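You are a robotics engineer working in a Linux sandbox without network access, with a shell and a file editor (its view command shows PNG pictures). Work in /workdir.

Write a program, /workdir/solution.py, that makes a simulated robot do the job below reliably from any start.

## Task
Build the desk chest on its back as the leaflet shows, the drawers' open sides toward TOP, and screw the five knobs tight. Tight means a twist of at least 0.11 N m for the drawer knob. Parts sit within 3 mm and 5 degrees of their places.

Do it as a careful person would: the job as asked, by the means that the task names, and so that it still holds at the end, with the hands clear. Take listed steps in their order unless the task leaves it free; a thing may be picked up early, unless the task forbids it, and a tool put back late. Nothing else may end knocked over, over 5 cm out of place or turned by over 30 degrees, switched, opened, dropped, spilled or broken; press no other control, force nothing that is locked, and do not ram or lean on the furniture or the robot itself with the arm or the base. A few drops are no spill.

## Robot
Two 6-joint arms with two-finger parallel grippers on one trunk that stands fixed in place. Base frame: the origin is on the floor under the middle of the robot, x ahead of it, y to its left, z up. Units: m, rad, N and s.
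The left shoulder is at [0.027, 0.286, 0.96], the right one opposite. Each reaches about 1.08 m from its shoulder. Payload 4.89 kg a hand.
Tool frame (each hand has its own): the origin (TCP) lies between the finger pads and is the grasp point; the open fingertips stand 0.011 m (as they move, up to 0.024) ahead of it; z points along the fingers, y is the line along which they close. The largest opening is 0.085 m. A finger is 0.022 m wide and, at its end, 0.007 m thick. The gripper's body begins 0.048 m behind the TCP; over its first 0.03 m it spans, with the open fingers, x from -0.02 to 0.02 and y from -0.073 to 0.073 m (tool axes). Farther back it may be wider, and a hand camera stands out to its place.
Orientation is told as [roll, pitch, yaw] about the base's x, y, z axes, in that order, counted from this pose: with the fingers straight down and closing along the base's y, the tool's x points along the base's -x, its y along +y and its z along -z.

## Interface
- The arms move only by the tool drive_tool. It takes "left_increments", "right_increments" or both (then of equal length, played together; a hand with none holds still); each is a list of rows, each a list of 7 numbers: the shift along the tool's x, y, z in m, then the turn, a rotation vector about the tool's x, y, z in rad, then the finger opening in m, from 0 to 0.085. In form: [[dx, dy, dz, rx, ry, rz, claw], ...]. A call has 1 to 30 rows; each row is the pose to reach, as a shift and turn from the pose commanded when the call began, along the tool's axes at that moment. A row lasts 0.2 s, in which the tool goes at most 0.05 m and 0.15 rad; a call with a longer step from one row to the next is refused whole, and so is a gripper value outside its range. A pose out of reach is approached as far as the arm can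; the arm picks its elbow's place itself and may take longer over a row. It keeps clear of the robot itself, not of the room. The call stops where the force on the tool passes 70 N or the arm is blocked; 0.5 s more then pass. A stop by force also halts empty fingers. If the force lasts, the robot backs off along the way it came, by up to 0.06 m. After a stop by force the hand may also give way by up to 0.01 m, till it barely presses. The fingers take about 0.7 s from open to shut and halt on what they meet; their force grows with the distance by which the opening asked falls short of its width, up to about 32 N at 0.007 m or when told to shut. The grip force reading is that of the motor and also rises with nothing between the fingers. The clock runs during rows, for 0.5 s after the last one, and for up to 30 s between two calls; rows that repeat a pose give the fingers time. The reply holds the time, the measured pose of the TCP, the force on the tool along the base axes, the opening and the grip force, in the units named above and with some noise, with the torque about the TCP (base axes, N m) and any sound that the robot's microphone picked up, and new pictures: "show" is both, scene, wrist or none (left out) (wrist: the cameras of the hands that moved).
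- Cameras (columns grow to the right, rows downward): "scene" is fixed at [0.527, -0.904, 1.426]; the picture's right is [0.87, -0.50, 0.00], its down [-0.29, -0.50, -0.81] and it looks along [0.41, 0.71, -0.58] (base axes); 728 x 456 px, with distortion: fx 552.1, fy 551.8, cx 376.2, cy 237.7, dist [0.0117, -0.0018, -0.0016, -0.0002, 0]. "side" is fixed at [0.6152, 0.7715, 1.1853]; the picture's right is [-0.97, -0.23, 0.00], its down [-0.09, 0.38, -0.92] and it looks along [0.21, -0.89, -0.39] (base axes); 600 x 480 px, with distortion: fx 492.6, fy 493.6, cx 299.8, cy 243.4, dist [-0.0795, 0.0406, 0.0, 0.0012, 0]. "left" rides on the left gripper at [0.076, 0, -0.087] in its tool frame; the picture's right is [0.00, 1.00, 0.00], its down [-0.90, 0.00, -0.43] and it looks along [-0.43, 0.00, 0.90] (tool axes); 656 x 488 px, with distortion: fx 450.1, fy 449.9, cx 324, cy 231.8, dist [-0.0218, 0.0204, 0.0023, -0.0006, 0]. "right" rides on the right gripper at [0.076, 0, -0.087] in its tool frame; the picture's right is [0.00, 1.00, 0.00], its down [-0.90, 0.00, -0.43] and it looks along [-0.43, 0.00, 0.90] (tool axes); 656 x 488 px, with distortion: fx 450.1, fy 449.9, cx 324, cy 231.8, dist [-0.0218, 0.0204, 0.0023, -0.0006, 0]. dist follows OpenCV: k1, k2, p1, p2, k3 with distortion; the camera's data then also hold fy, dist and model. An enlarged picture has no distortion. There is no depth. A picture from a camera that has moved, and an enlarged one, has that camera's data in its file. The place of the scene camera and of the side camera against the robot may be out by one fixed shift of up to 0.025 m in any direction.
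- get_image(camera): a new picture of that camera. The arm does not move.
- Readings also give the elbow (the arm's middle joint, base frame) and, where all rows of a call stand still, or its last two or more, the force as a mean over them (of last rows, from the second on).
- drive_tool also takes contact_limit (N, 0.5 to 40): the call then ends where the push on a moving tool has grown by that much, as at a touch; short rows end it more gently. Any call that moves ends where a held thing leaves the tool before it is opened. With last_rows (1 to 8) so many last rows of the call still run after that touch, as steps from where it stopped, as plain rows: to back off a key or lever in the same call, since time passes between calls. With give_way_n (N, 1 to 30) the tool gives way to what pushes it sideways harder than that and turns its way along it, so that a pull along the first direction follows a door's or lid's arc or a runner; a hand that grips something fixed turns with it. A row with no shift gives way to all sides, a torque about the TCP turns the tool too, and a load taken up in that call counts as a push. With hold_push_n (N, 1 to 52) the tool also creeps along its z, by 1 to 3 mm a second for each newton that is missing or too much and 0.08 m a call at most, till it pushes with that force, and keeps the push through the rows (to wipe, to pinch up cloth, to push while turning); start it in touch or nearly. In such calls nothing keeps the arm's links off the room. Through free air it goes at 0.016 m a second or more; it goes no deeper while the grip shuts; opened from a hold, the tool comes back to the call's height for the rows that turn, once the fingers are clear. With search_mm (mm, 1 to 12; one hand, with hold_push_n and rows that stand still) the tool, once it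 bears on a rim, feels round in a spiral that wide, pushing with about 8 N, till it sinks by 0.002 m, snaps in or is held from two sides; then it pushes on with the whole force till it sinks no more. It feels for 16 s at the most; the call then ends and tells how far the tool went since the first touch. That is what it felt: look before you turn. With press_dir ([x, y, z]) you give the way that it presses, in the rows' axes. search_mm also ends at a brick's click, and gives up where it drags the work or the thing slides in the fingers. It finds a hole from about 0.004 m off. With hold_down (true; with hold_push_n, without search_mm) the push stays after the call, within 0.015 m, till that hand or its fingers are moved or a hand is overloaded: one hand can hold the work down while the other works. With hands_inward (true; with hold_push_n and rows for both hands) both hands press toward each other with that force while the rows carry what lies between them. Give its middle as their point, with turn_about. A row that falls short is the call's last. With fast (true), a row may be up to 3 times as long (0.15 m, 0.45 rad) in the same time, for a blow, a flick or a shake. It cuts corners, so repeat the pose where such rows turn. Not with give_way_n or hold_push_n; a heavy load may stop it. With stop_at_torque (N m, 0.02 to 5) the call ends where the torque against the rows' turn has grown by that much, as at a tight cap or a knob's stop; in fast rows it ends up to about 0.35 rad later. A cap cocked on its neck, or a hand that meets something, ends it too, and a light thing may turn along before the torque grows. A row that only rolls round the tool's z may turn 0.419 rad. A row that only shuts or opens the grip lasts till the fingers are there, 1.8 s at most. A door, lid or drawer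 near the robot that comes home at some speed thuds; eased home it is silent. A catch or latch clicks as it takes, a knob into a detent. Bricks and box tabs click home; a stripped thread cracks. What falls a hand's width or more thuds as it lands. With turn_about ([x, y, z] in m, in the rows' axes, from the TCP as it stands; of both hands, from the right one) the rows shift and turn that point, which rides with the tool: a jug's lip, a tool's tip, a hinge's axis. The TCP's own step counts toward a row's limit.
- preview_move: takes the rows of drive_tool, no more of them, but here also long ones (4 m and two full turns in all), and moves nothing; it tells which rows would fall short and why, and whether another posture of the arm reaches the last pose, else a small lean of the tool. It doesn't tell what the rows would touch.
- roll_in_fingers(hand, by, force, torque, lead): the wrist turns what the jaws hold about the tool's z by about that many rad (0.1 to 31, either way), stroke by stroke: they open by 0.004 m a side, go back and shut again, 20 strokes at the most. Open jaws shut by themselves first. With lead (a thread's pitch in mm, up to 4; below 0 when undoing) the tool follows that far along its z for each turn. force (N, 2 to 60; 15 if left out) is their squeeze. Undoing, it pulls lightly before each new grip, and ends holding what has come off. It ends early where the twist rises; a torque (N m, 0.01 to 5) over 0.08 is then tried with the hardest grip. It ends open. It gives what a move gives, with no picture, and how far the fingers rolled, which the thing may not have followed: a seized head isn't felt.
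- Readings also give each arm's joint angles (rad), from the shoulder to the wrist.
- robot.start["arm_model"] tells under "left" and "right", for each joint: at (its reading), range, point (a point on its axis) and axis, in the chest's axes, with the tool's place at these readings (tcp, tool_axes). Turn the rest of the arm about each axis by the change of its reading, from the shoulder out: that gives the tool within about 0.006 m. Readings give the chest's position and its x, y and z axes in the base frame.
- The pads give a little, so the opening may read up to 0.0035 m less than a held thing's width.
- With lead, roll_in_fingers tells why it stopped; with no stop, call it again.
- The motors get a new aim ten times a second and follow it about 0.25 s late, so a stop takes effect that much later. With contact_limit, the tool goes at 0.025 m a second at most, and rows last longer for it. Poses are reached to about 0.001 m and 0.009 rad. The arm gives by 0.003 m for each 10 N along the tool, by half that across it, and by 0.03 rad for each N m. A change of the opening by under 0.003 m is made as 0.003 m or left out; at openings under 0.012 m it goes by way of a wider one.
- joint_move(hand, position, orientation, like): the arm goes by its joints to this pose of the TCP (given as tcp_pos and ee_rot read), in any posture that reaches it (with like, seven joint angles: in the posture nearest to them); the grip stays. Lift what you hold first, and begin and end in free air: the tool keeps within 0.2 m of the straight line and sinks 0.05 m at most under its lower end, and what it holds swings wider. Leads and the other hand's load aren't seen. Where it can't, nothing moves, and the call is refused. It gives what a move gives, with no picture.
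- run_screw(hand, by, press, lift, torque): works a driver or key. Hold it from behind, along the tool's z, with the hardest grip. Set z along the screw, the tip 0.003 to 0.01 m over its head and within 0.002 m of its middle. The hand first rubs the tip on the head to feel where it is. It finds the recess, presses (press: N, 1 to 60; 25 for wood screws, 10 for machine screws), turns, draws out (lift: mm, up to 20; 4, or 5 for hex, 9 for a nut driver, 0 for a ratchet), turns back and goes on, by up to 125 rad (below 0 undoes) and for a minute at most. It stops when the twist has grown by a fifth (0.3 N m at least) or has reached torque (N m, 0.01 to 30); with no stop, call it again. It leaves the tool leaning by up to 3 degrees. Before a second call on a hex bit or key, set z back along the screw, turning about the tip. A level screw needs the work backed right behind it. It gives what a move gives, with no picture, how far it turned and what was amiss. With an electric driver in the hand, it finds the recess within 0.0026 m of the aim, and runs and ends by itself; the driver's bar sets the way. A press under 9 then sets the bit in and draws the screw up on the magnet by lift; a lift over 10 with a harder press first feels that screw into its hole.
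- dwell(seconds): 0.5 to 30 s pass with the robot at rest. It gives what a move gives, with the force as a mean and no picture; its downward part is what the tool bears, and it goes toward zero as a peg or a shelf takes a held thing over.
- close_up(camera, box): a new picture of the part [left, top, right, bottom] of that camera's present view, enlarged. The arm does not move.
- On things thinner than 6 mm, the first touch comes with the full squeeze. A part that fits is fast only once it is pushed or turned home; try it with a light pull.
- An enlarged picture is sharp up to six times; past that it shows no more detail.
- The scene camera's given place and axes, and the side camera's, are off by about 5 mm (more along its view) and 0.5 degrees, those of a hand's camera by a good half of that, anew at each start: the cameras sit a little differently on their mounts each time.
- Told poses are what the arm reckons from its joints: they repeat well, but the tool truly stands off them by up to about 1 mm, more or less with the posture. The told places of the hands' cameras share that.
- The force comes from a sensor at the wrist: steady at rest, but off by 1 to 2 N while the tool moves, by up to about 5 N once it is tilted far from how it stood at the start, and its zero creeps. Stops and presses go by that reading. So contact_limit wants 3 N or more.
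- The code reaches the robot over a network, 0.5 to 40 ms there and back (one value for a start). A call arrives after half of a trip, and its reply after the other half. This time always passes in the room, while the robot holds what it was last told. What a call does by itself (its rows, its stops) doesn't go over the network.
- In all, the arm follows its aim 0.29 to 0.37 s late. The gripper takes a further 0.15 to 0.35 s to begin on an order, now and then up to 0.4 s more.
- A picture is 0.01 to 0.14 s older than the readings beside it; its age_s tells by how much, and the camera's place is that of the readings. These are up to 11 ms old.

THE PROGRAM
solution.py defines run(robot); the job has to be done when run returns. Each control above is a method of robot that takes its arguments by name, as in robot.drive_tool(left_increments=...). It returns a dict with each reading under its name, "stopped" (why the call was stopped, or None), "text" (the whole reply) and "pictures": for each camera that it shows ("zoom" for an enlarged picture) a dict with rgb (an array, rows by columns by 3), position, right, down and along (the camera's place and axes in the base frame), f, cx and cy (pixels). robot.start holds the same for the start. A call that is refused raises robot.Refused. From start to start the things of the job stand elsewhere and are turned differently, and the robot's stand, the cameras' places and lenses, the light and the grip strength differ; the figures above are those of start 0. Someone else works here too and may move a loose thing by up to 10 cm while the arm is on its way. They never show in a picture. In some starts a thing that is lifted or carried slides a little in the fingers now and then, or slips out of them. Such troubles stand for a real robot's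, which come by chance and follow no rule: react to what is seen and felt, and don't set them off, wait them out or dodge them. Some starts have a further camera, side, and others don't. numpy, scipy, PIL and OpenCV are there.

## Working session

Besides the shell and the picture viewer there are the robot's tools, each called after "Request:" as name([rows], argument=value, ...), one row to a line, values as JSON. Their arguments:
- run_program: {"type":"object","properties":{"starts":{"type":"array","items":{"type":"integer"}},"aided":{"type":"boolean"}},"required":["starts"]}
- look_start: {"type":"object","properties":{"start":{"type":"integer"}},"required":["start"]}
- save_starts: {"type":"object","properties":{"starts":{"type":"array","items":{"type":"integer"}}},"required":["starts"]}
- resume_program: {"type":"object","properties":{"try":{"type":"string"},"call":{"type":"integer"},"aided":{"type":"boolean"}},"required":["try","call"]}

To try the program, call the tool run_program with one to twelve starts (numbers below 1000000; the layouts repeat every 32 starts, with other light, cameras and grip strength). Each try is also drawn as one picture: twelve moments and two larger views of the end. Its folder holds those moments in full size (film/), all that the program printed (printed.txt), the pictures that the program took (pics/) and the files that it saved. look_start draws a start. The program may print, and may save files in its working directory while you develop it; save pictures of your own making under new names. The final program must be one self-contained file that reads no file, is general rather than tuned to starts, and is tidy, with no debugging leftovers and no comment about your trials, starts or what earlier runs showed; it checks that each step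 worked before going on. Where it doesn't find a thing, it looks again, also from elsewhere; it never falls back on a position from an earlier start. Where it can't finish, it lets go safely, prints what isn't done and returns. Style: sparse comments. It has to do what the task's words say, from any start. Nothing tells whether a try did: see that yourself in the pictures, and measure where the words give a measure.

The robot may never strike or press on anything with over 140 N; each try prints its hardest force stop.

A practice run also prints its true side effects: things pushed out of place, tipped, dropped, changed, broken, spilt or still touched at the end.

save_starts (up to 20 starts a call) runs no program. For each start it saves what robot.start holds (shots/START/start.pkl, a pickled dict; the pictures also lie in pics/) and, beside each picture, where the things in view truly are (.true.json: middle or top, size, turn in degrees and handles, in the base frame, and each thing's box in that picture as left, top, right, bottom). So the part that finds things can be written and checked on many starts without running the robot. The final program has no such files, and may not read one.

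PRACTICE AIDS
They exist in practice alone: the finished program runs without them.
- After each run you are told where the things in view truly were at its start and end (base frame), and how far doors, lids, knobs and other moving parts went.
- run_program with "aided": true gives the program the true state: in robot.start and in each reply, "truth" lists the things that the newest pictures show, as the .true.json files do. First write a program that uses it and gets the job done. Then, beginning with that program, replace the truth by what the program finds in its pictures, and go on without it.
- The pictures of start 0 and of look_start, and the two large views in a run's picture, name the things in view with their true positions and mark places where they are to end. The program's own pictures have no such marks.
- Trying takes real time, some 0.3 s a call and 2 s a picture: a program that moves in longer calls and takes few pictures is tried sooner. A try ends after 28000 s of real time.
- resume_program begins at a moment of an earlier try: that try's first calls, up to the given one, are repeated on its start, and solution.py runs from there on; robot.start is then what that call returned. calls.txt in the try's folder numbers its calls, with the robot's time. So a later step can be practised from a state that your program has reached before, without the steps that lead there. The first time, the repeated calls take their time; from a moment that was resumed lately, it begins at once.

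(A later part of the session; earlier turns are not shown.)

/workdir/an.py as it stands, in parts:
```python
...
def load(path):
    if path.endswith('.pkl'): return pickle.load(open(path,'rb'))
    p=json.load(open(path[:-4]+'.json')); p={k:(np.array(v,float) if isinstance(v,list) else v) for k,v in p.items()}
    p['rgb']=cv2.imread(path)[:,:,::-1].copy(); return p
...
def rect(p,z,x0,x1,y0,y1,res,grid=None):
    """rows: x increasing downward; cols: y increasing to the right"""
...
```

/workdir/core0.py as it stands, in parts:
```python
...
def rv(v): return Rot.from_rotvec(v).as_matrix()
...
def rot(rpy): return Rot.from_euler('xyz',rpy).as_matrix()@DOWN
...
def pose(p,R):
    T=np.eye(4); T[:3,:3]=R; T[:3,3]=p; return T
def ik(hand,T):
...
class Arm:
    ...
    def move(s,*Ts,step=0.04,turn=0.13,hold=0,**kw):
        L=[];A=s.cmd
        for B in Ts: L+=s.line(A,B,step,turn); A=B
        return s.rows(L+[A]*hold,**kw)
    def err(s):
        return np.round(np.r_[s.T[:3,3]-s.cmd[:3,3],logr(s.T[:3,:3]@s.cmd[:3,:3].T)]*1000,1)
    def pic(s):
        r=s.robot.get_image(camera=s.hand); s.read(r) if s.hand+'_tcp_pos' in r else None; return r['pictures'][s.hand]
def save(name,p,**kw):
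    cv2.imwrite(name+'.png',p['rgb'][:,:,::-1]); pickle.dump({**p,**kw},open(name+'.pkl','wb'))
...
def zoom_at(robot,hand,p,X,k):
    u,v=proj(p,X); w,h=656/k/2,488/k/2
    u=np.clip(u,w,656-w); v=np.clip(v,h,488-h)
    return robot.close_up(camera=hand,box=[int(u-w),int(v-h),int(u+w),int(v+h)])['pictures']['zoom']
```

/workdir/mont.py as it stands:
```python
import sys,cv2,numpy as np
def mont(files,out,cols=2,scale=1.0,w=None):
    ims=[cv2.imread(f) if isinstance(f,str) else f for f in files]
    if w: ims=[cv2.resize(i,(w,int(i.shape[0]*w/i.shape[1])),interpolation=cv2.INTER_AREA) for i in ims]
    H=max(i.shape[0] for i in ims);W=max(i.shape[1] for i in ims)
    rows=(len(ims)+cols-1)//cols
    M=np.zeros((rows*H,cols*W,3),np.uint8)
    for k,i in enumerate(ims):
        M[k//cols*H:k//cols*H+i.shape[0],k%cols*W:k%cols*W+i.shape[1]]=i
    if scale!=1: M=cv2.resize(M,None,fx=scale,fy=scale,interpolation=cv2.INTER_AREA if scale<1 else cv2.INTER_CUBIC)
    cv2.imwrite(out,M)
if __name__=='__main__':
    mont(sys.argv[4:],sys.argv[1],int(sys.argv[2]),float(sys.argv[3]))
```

View /workdir/tmp/m.png

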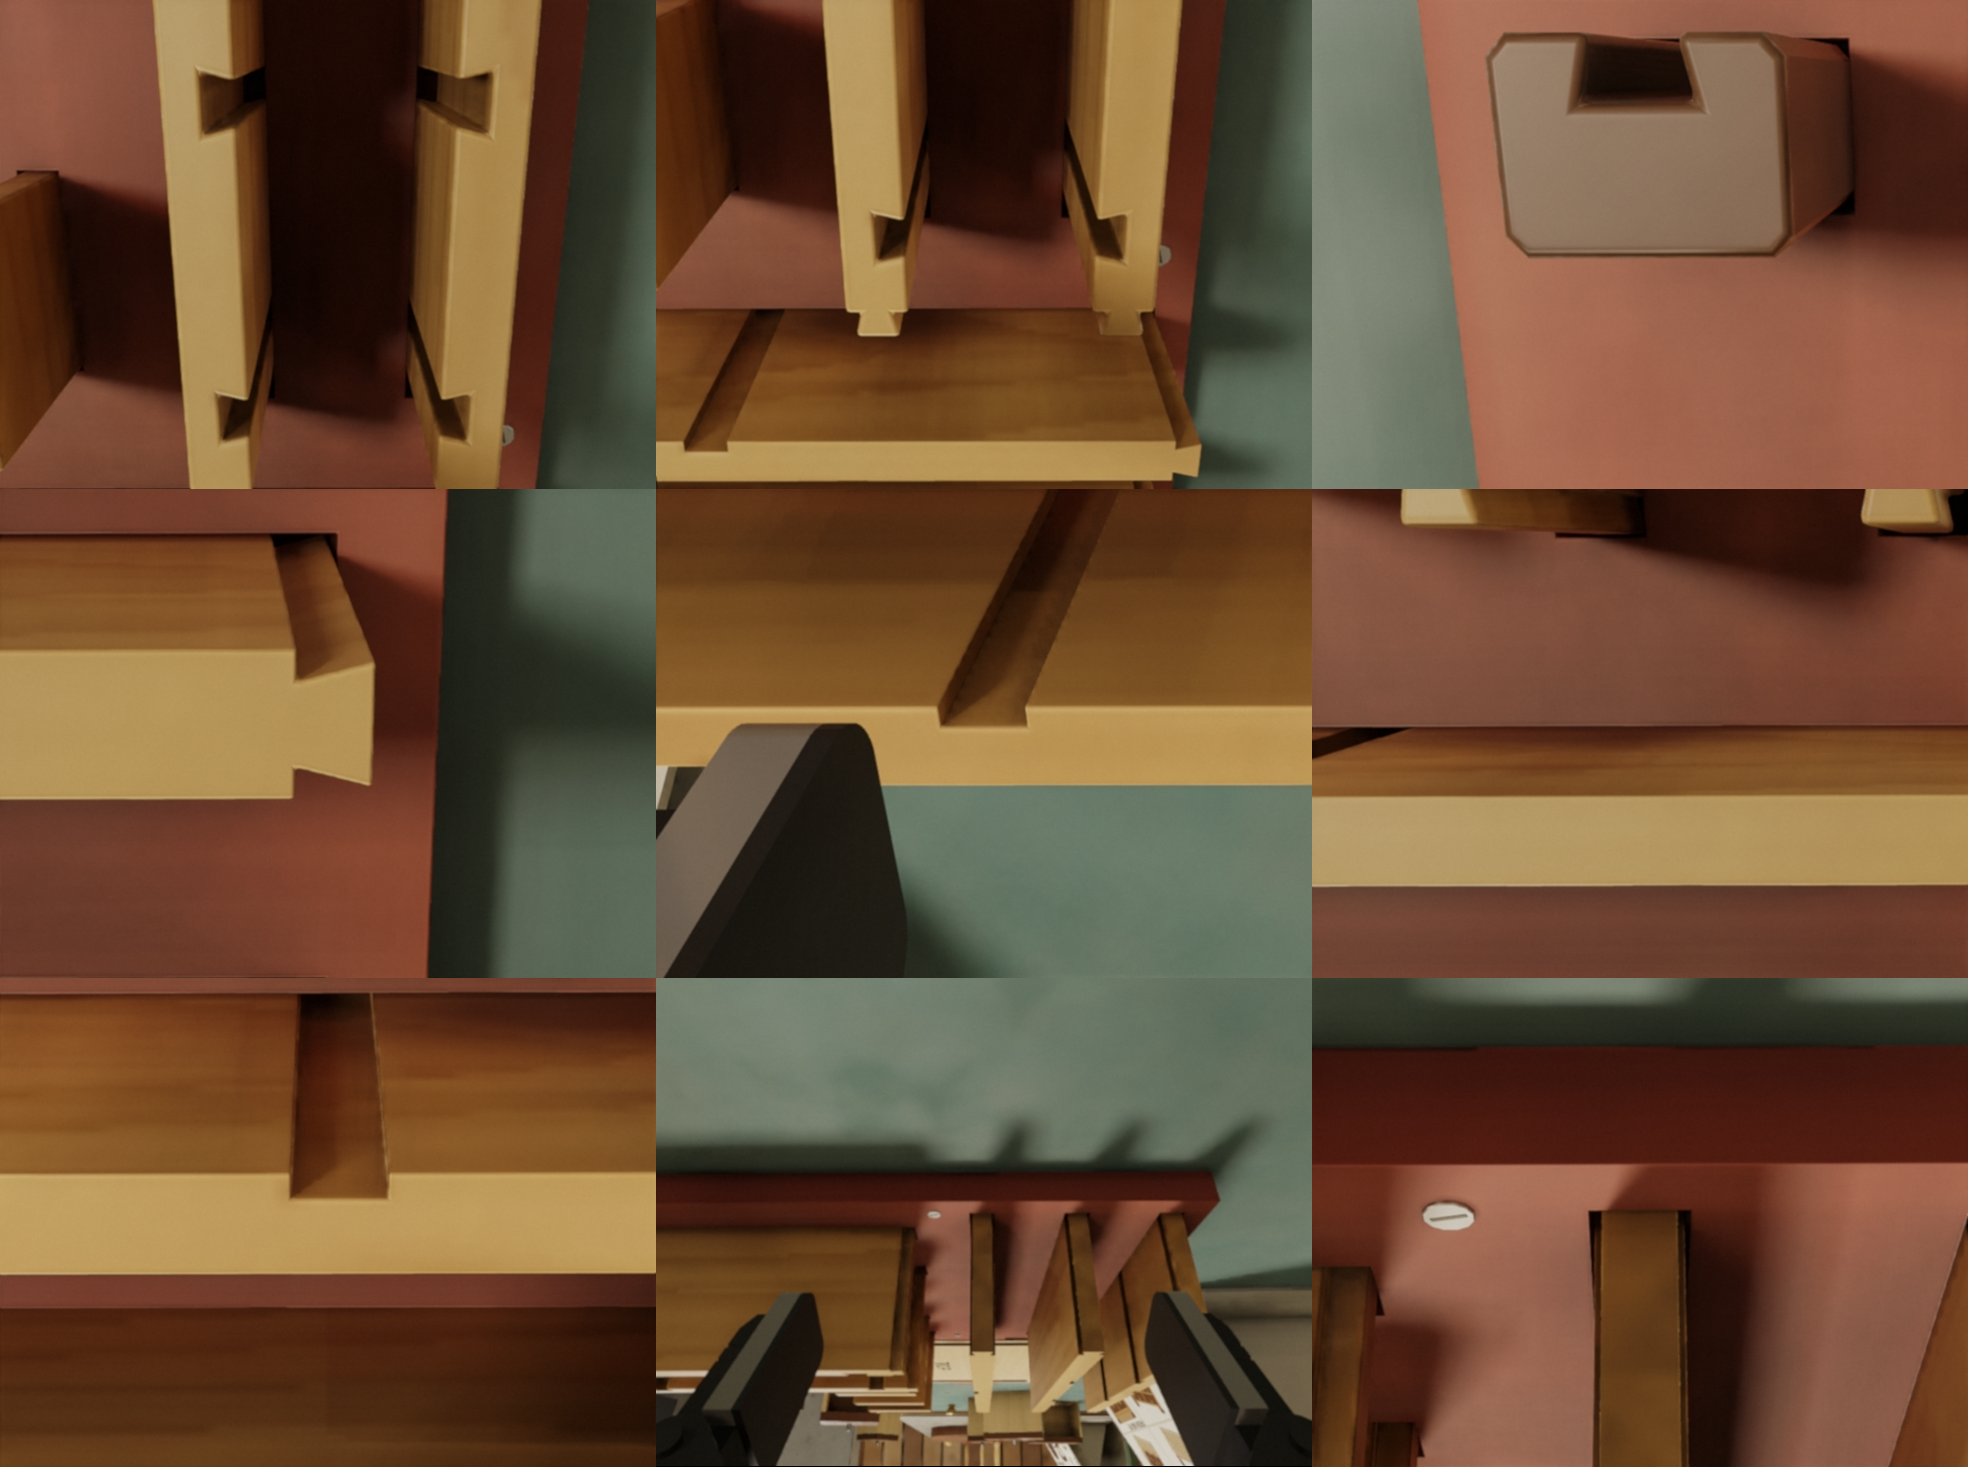

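View /workdir/tmp/m2.png

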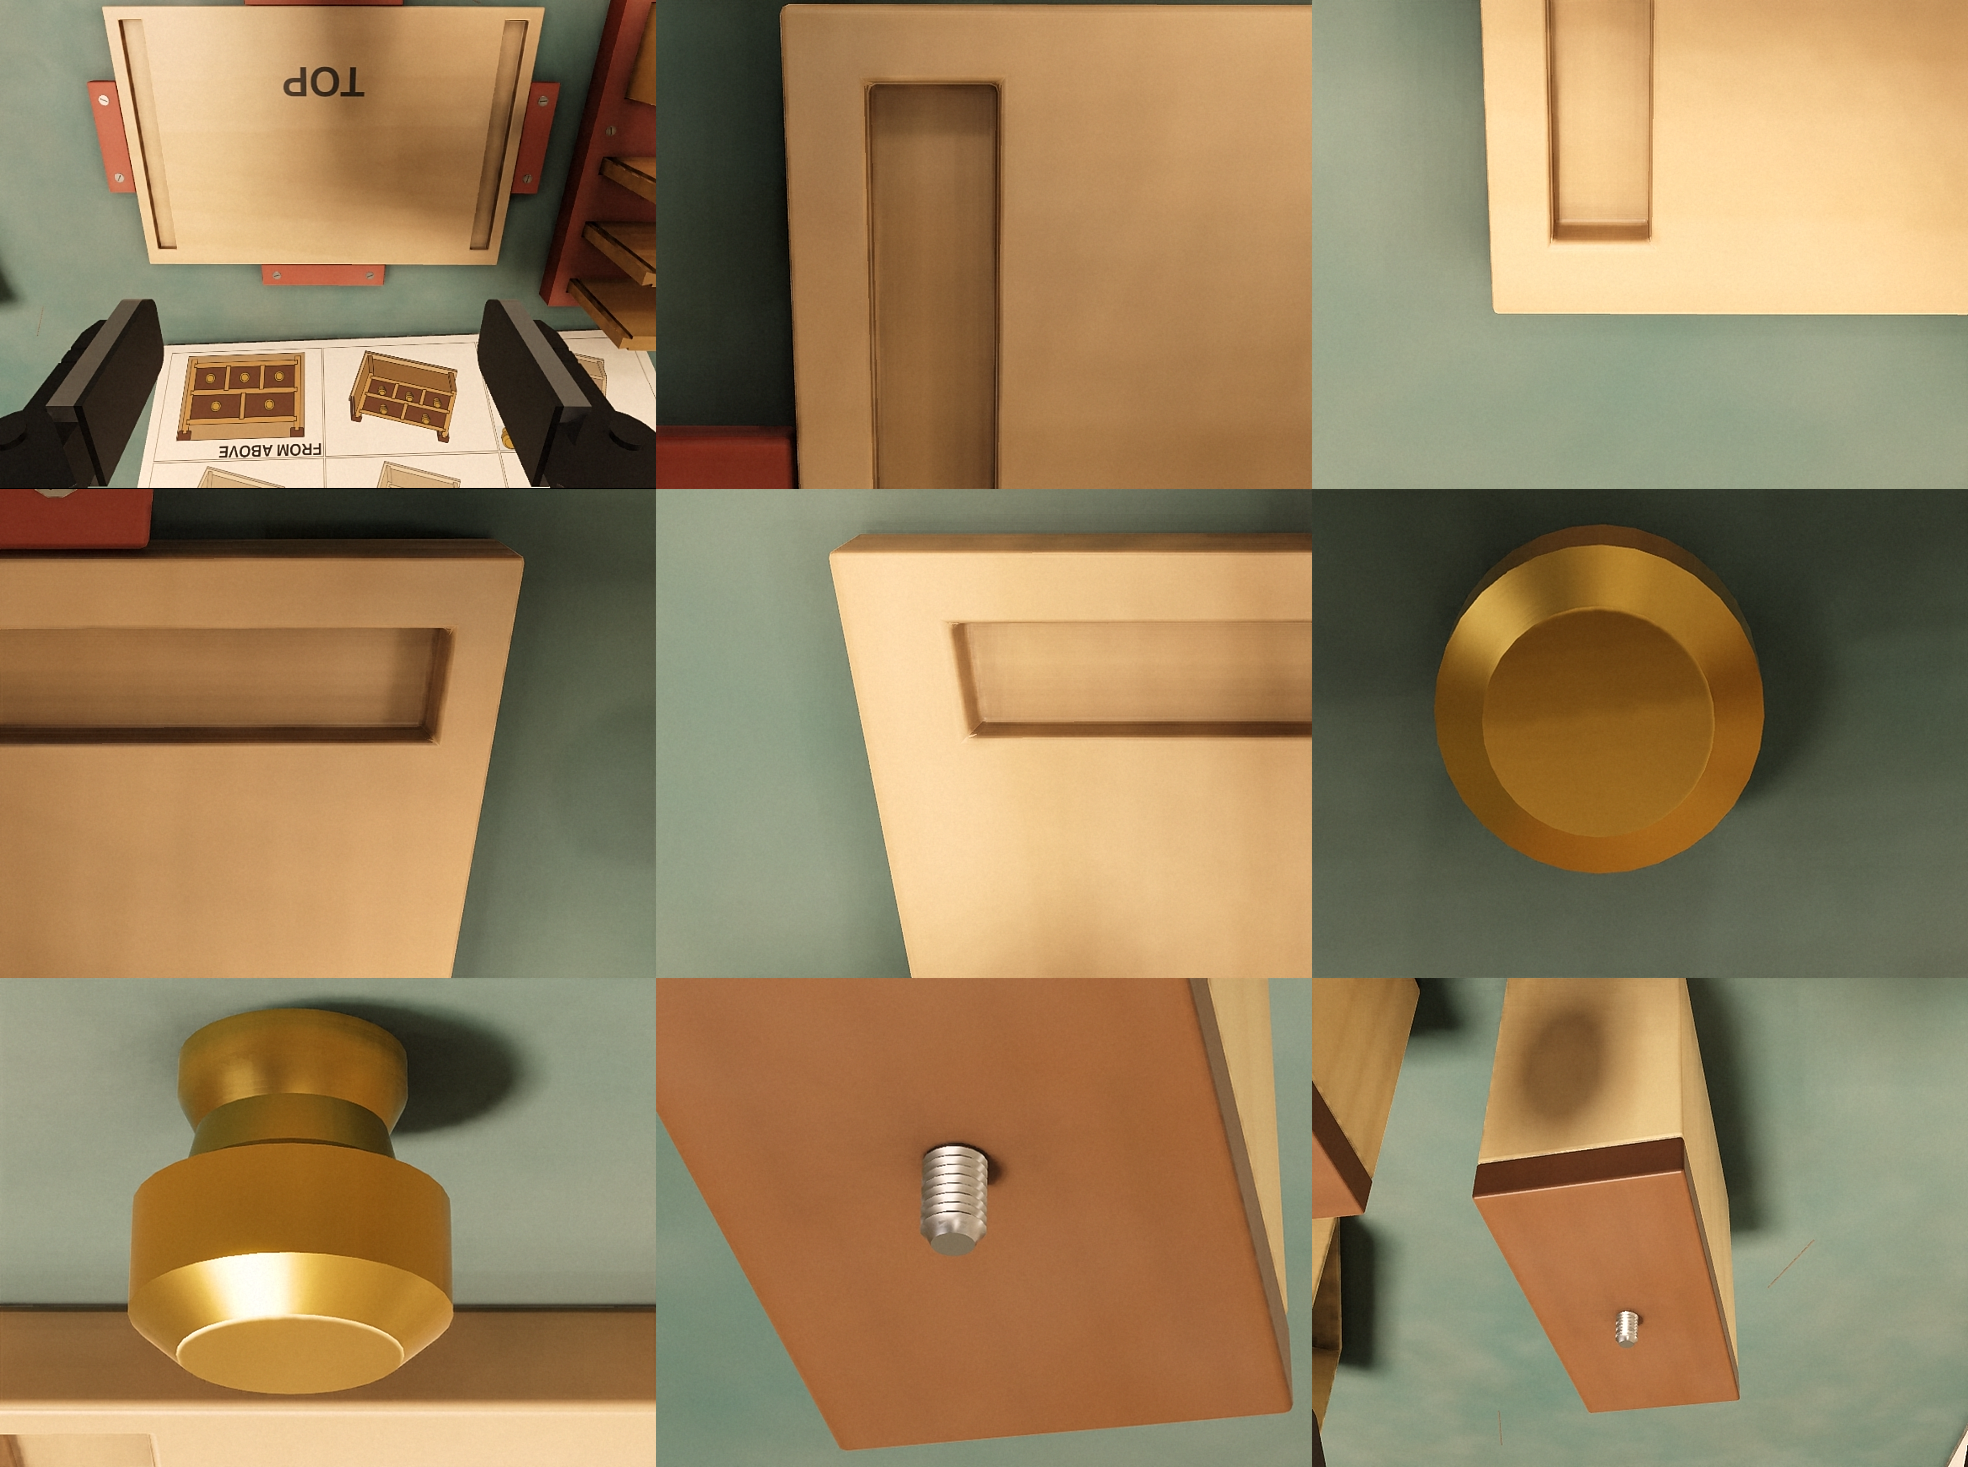

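```bash
cd /workdir; python3 - <<'E'
from an import *
from mont import mont
d='runs/005_start1/'
L=lambda n: load(d+n+'.pkl')
p=L('r0_z0'); print({k:v for k,v in p.items() if k!='rgb'})
p=L('r0'); T=p['T']; print((p['position']-T[:3,3])@T[:3,:3], p['right']@T[:3,:3],p['down']@T[:3,:3],p['along']@T[:3,:3])
ims=[rect(L('r0_z0'),0.834,0.725,0.755,0.25,0.28,0.00005,0.005),
rect(L('r0_z2'),0.834,0.795,0.825,0.25,0.28,0.00005,0.005),
rect(L('r1_z1'),0.829,0.675,0.705,0.11,0.14,0.00005,0.005),
rect(L('r2_z0'),0.829,0.845,0.875,0.32,0.35,0.00005,0.005),
rect(L('r3_z0'),0.829,0.845,0.875,0.205,0.235,0.00005,0.005),
rect(L('p1_z0'),0.752,0.745,0.775,-0.25,-0.22,0.00005,0.005),]
mont(ims,'tmp/m.png',3)
cv2.imwrite('tmp/m2.png',rect(L('p0'),0.752,0.73,1.0,-0.29,0.1,0.0003,0.02))
E
```

```text
{'position': array([0.7224, 0.2897, 1.0162]), 'right': array([-1.0e-04,  1.0e+00, -1.8e-03]), 'down': array([9.028e-01, 9.000e-04, 4.300e-01]), 'along': array([ 0.43  , -0.0016, -0.9028]), 'f': 892.5, 'cx': 325.5, 'cy': 464.5, 'age_s': 0.034, 'T': array([[-1.    ,  0.    ,  0.    ,  0.7997],
       [ 0.    ,  1.    ,  0.    ,  0.2901],
       [ 0.    ,  0.    , -1.    ,  0.9298],
       [ 0.    ,  0.    ,  0.    ,  1.    ]])}
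[ 0.0773 -0.0004 -0.0864] [1.0e-04 1.0e+00 1.8e-03] [-9.028e-01  9.000e-04 -4.299e-01] [-0.4299 -0.0016  0.9028]
```

View /workdir/tmp/m.png

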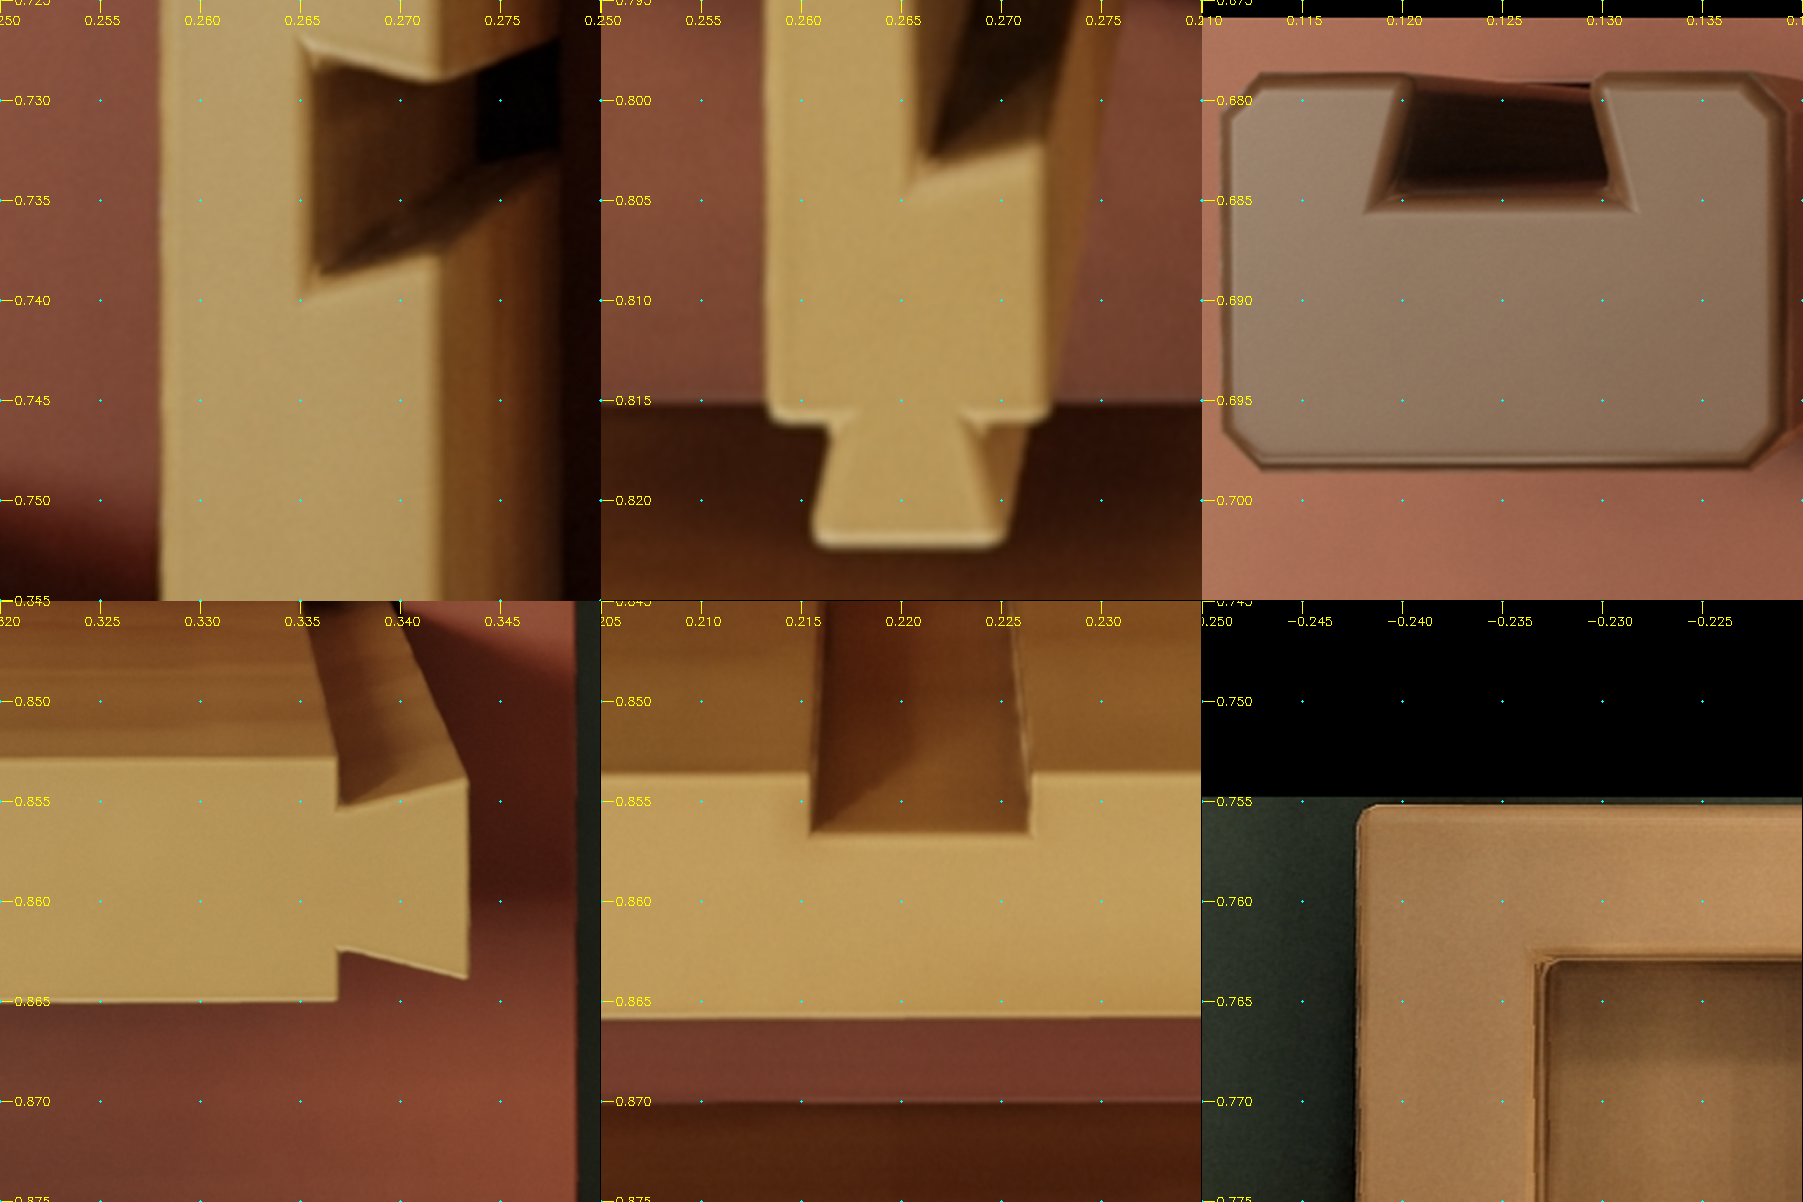

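View /workdir/tmp/m2.png

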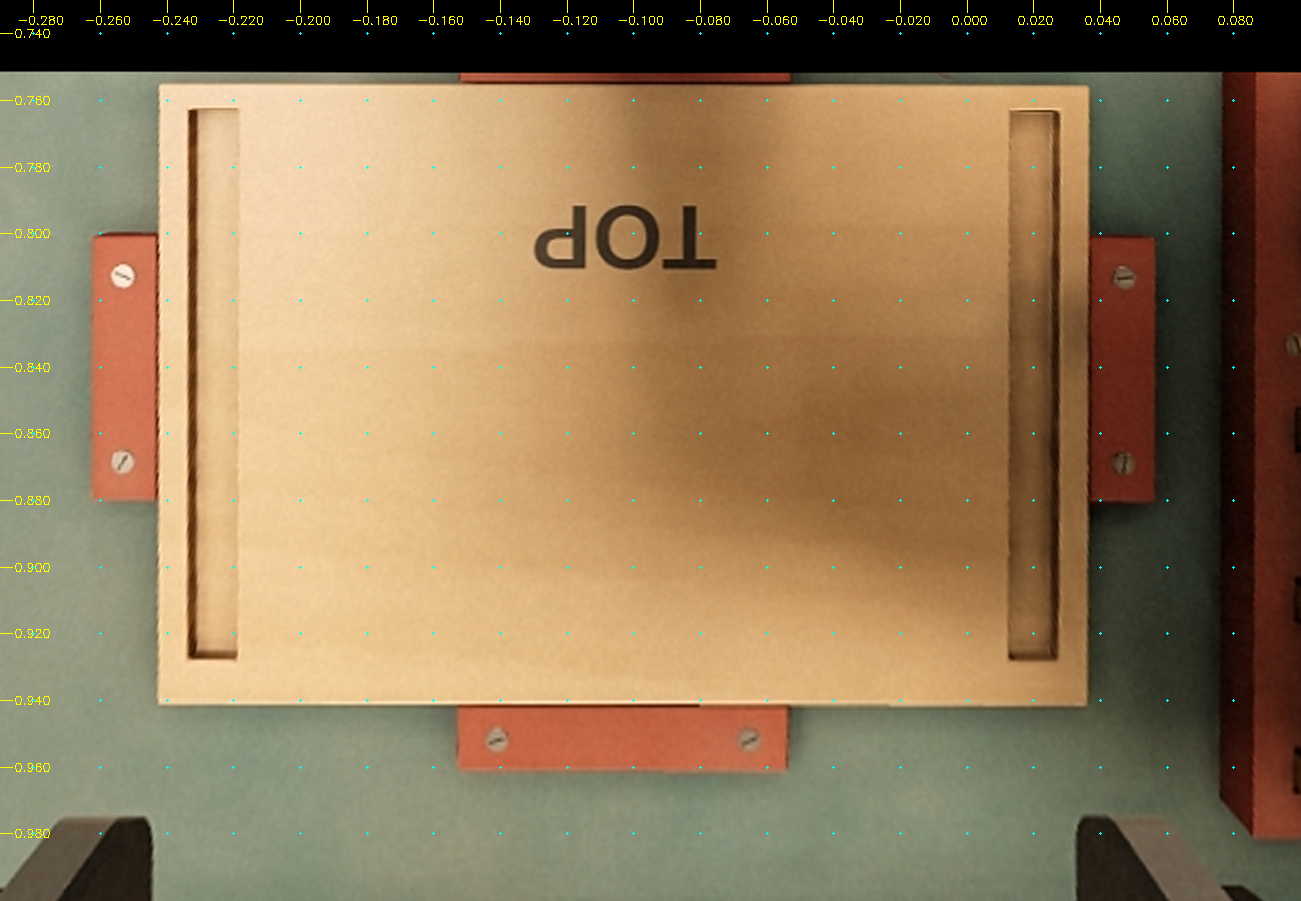

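```bash
cd /workdir; cat > exp.py <<'E'
def run(robot):
    L,R=Arm(robot,'left'),Arm(robot,'right')
    n=[0]
    def view(A,X,d,yaw,tilt,zoom=None):
        # camera looks at X from distance d
        Rm=rot([0,0,0]); Rm=rv([0,0,yaw])@Rm
        out=np.r_[np.array(X[:2])-[0.06,0.42 if A.hand=='left' else -0.42],0]; out/=np.linalg.norm(out)
        Rm=rv(np.cross([0,0,-1],out)*tilt)@Rm
        al=Rm@[-0.43,0,0.903]; up=Rm@[0.903,0,0.43]
        c=np.array(X)-(al+0.15*up)*d
        T=pose(c-Rm@[0.076,0,-0.087],Rm); q,m=ik(A.hand,T)
        if m<0.01 or T[2,3]<0.88: print('skip',m,T[2,3]); return
        r=A.move(T,hold=2)
        im=A.pic(); name='%s%02d'%(A.hand[0],n[0]); n[0]+=1; save(name,im,T=A.T,q=A.q); print(name,r['stopped'],A.err(),np.round(T[:3,3],3),round(m,3))
        if zoom: save(name+'_z',zoom_at(robot,A.hand,im,X,zoom),T=A.T,q=A.q)
    R.move(pose([0.6,-0.55,1.05],rot([0,0,0])))
    P=[0.85,-0.1,0.752]
    for yaw,t in [(0,0),(0.8,0.2),(1.57,0.3),(2.4,0.5),(0,0.4),(-0.8,0.0),(-1.57,0.1),(-2.3,0.5)]: view(L,P,0.33,yaw,t,2 if yaw==0 else None)
    K=[0.8,0.22,0.76]
    for yaw,t in [(-1.57,0.),(0,0),(0,-0.3),(1.57,0),(2.6,0)]: view(L,K,0.36,yaw,t)
    L.move(pose([0.6,0.55,1.05],rot([0,0,0])))
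    for yaw,t in [(0,0),(0.8,0.),(1.57,0.),(2.4,0.3),(0,0.4),(-0.8,0.0),(-1.57,0.2),(-2.3,0.4)]: view(R,P,0.33,yaw,t,2 if yaw==0 else None)
E
cat core0.py exp.py > solution.py
```

```text
(no output)
```

Request:
run_program(starts=[1,9])

```text
start 1: the program ran to its end; ended at 63 s after 39 calls; force stops 0; side effects: none; picture: runs/006_start1/film.png
truly, at the start (base frame, m): chest side middle [0.739, 0.32, 0.789], turned 90.0 degrees; chest side middle [0.739, 0.265, 0.789], turned -90.0 degrees; chest top middle [0.91, 0.22, 0.787], turned -90.0 degrees; chest shelf middle [0.96, 0.22, 0.787], turned -90.0 degrees; chest floor middle [0.86, 0.22, 0.787], turned -90.0 degrees; drawer divider middle [0.785, 0.21, 0.786], turned -90.0 degrees; drawer divider middle [0.785, 0.158, 0.786], turned -90.0 degrees; drawer divider middle [0.785, 0.106, 0.786], turned -90.0 degrees; chest foot middle [0.69, 0.195, 0.787], turned -90.0 degrees; chest foot middle [0.69, 0.125, 0.787], turned -90.0 degrees; small drawer middle [0.693, -0.07, 0.787], turned 165.0 degrees; small drawer middle [0.651, -0.451, 0.787], turned -63.0 degrees; small drawer middle [0.858, -0.515, 0.787], turned 99.0 degrees; wide drawer middle [0.92, -0.416, 0.787], turned 11.0 degrees; wide drawer middle [1.019, -0.565, 0.787], turned 165.0 degrees; drawer knob middle [0.71, -0.202, 0.751], turned -125.0 degrees
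truly, at the end (base frame, m): chest side middle [0.739, 0.32, 0.789], turned 90.0 degrees; chest side middle [0.739, 0.265, 0.789], turned -90.0 degrees; chest top middle [0.91, 0.22, 0.787], turned -90.0 degrees; chest shelf middle [0.96, 0.22, 0.787], turned -90.0 degrees; chest floor middle [0.86, 0.22, 0.787], turned -90.0 degrees; drawer divider middle [0.785, 0.21, 0.786], turned -90.0 degrees; drawer divider middle [0.785, 0.158, 0.786], turned -90.0 degrees; drawer divider middle [0.785, 0.106, 0.786], turned -90.0 degrees; chest foot middle [0.69, 0.195, 0.787], turned -90.0 degrees; chest foot middle [0.69, 0.125, 0.787], turned -90.0 degrees; small drawer middle [0.693, -0.07, 0.787], turned 165.0 degrees; small drawer middle [0.651, -0.451, 0.787], turned -63.0 degrees; small drawer middle [0.858, -0.515, 0.787], turned 99.0 degrees; wide drawer middle [0.92, -0.416, 0.787], turned 11.0 degrees; wide drawer middle [1.019, -0.565, 0.787], turned 165.0 degrees; drawer knob middle [0.71, -0.202, 0.751], turned -125.0 degrees
skip -0.043647155896712864 0.984275
l00 None [-0.8 -0.3 -0.2  0.2 -0.8 -3.7] [ 0.797 -0.09   0.979] 0.041
l01 None [ 0.1 -0.4  0.1  4.   1.9  0.5] [ 0.792 -0.083  0.977] 0.074
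l02 None [ 0.1 -0.1  0.3  3.  -1.3  0.4] [ 0.77  -0.052  0.966] 0.158
l03 None [ 0.2 -0.3 -0.3 -0.4 -3.7  3.5] [ 0.754 -0.051  0.959] 0.151
skip -0.04071383206849666 0.984275
skip -0.0004079024307815926 0.9819494456813281
l04 None [-0.3 -0.1 -0.1  0.3 -2.3  1.1] [ 0.771 -0.023  0.957] 0.175
l05 None [-0.4  0.2  0.5 -4.  -0.   0. ] [0.8   0.25  1.021] 0.102
l06 None [ 0.3 -0.5 -0.4 -4.   2.   0. ] [0.77  0.22  1.021] 0.122
skip -0.027276370006759754 1.0181987970976485
l07 None [ 0.4 -0.5  0.1 -2.   0.   1. ] [0.8   0.19  1.021] 0.088
l08 None [ 0.3 -0.2  0.1 -2.7 -0.7 -3. ] [0.826 0.205 1.021] 0.069
r09 None [ 0.  -0.1 -0.5 -3.  -2.  -0. ] [ 0.829 -0.1    0.984] 0.048
r10 None [ 0.4 -0.4 -0.3  0.  -2.8 -2. ] [ 0.835 -0.115  0.984] 0.047
r11 None [ 0.3 -0.7 -0.6  2.   0.   2. ] [ 0.85  -0.121  0.984] 0.036
r12 None [-0.2 -0.6 -0.1 -0.   1.9 -0.7] [ 0.802 -0.14   0.977] 0.166
r13 None [-0.1 -0.6 -0.1 -2.2  3.3 -3.4] [ 0.746 -0.133  0.958] 0.244
r14 None [-0.3 -0.2 -0.4 -4.2  4.3  1. ] [ 0.835 -0.085  0.984] 0.036
r15 None [-0.1  0.1  0.3  0.5  0.8 -2.9] [ 0.807 -0.096  0.981] 0.119
r16 None [-0.1 -0.4  0.3  1.1 -1.7 -2.6] [ 0.779 -0.119  0.973] 0.204

start 9: the program ran to its end; ended at 61 s after 39 calls; force stops 0; side effects: none; picture: runs/006_start9/film.png
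truly, at the start (base frame, m): chest side middle [0.74, 0.47, 0.789], turned 90.0 degrees; chest side middle [0.739, 0.415, 0.789], turned -90.0 degrees; chest top middle [0.91, 0.37, 0.787], turned -90.0 degrees; chest shelf middle [0.96, 0.37, 0.787], turned -90.0 degrees; chest floor middle [0.86, 0.37, 0.787], turned -90.0 degrees; drawer divider middle [0.785, 0.36, 0.786], turned -90.0 degrees; drawer divider middle [0.785, 0.308, 0.786], turned -90.0 degrees; drawer divider middle [0.785, 0.256, 0.786], turned -90.0 degrees; chest foot middle [0.69, 0.345, 0.787], turned -90.0 degrees; chest foot middle [0.69, 0.275, 0.787], turned -90.0 degrees; small drawer middle [0.696, -0.26, 0.787], turned 66.0 degrees; small drawer middle [0.801, -0.199, 0.787], turned 155.0 degrees; small drawer middle [0.809, -0.475, 0.787], turned -118.0 degrees; wide drawer middle [1.065, -0.126, 0.787], turned 96.0 degrees; wide drawer middle [0.993, -0.331, 0.787], turned 157.0 degrees; drawer knob middle [0.719, -0.356, 0.751], turned 122.0 degrees
truly, at the end (base frame, m): chest side middle [0.74, 0.47, 0.789], turned 90.0 degrees; chest side middle [0.739, 0.415, 0.789], turned -90.0 degrees; chest top middle [0.91, 0.37, 0.787], turned -90.0 degrees; chest shelf middle [0.96, 0.37, 0.787], turned -90.0 degrees; chest floor middle [0.86, 0.37, 0.787], turned -90.0 degrees; drawer divider middle [0.785, 0.36, 0.786], turned -90.0 degrees; drawer divider middle [0.785, 0.308, 0.786], turned -90.0 degrees; drawer divider middle [0.785, 0.256, 0.786], turned -90.0 degrees; chest foot middle [0.69, 0.345, 0.787], turned -90.0 degrees; chest foot middle [0.69, 0.275, 0.787], turned -90.0 degrees; small drawer middle [0.696, -0.26, 0.787], turned 66.0 degrees; small drawer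 middle [0.801, -0.199, 0.787], turned 155.0 degrees; small drawer middle [0.809, -0.475, 0.787], turned -118.0 degrees; wide drawer middle [1.065, -0.126, 0.787], turned 96.0 degrees; wide drawer middle [0.993, -0.331, 0.787], turned 157.0 degrees; drawer knob middle [0.719, -0.356, 0.751], turned 122.0 degrees
skip -0.043647155896712864 0.984275
l00 None [-0.1 -0.5  0.3 -0.5 -0.1 -2.7] [ 0.797 -0.09   0.979] 0.041
l01 None [-0.1  0.1  0.5  4.  -2.1  1.1] [ 0.792 -0.083  0.977] 0.074
l02 None [ 0.   0.1  0.5 -0.2  1.7  0.1] [ 0.77  -0.052  0.966] 0.158
l03 None [-0.4 -0.1  0.1 -0.5 -2.7  1.5] [ 0.754 -0.051  0.959] 0.151
skip -0.04071383206849666 0.984275
skip -0.0004079024307815926 0.9819494456813281
l04 None [ 0.   0.2  0.5 -0.8  2.6 -0.7] [ 0.771 -0.023  0.957] 0.175
l05 None [-0.4  0.3  0.3  1.   0.   3. ] [0.8   0.25  1.021] 0.102
l06 None [-0.5 -0.1  0.2  2.   2.  -0. ] [0.77  0.22  1.021] 0.122
skip -0.027276370006759754 1.0181987970976485
l07 None [-0.1  0.5 -0.4 -4.   2.   1. ] [0.8   0.19  1.021] 0.088
l08 None [ 0.4  0.4  0.1 -3.1  0.7 -3. ] [0.826 0.205 1.021] 0.069
r09 None [-0.4  0.7 -0.2  0.   2.   0. ] [ 0.829 -0.1    0.984] 0.048
r10 None [-0.1 -0.1 -0.3  2.8  2.9 -2. ] [ 0.835 -0.115  0.984] 0.047
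r11 None [-0.3  0.5  0.2  2.   2.   1. ] [ 0.85  -0.121  0.984] 0.036
r12 None [ 0.2 -0.4  0.  -4.2  0.4 -1. ] [ 0.802 -0.14   0.977] 0.166
r13 None [-0.1  0.6  0.3 -4.1  1.4  1.9] [ 0.746 -0.133  0.958] 0.244
r14 None [-0.3  0.5  0.1 -3.5  0.8 -1. ] [ 0.835 -0.085  0.984] 0.036
r15 None [ 0.   0.2  0.2 -3.5  2.7  4.3] [ 0.807 -0.096  0.981] 0.119
r16 None [-0.5  0.1  0.2  0.6  2.4  2.5] [ 0.779 -0.119  0.973] 0.204
```

```bash
cd /workdir; python3 - <<'E'
from an import *
from mont import mont
d='runs/006_start1/'
L=lambda n: load(d+n+'.pkl')
mont([rect(L(n),0.76,0.62,1.02,0.04,0.40,0.0006,0.02) for n in ('l05','l07','l08')]+[L(n)['rgb'][:,:,::-1] for n in ('l00','l02','r12')],'tmp/m.png',3)
E
```

```text
(no output)
```

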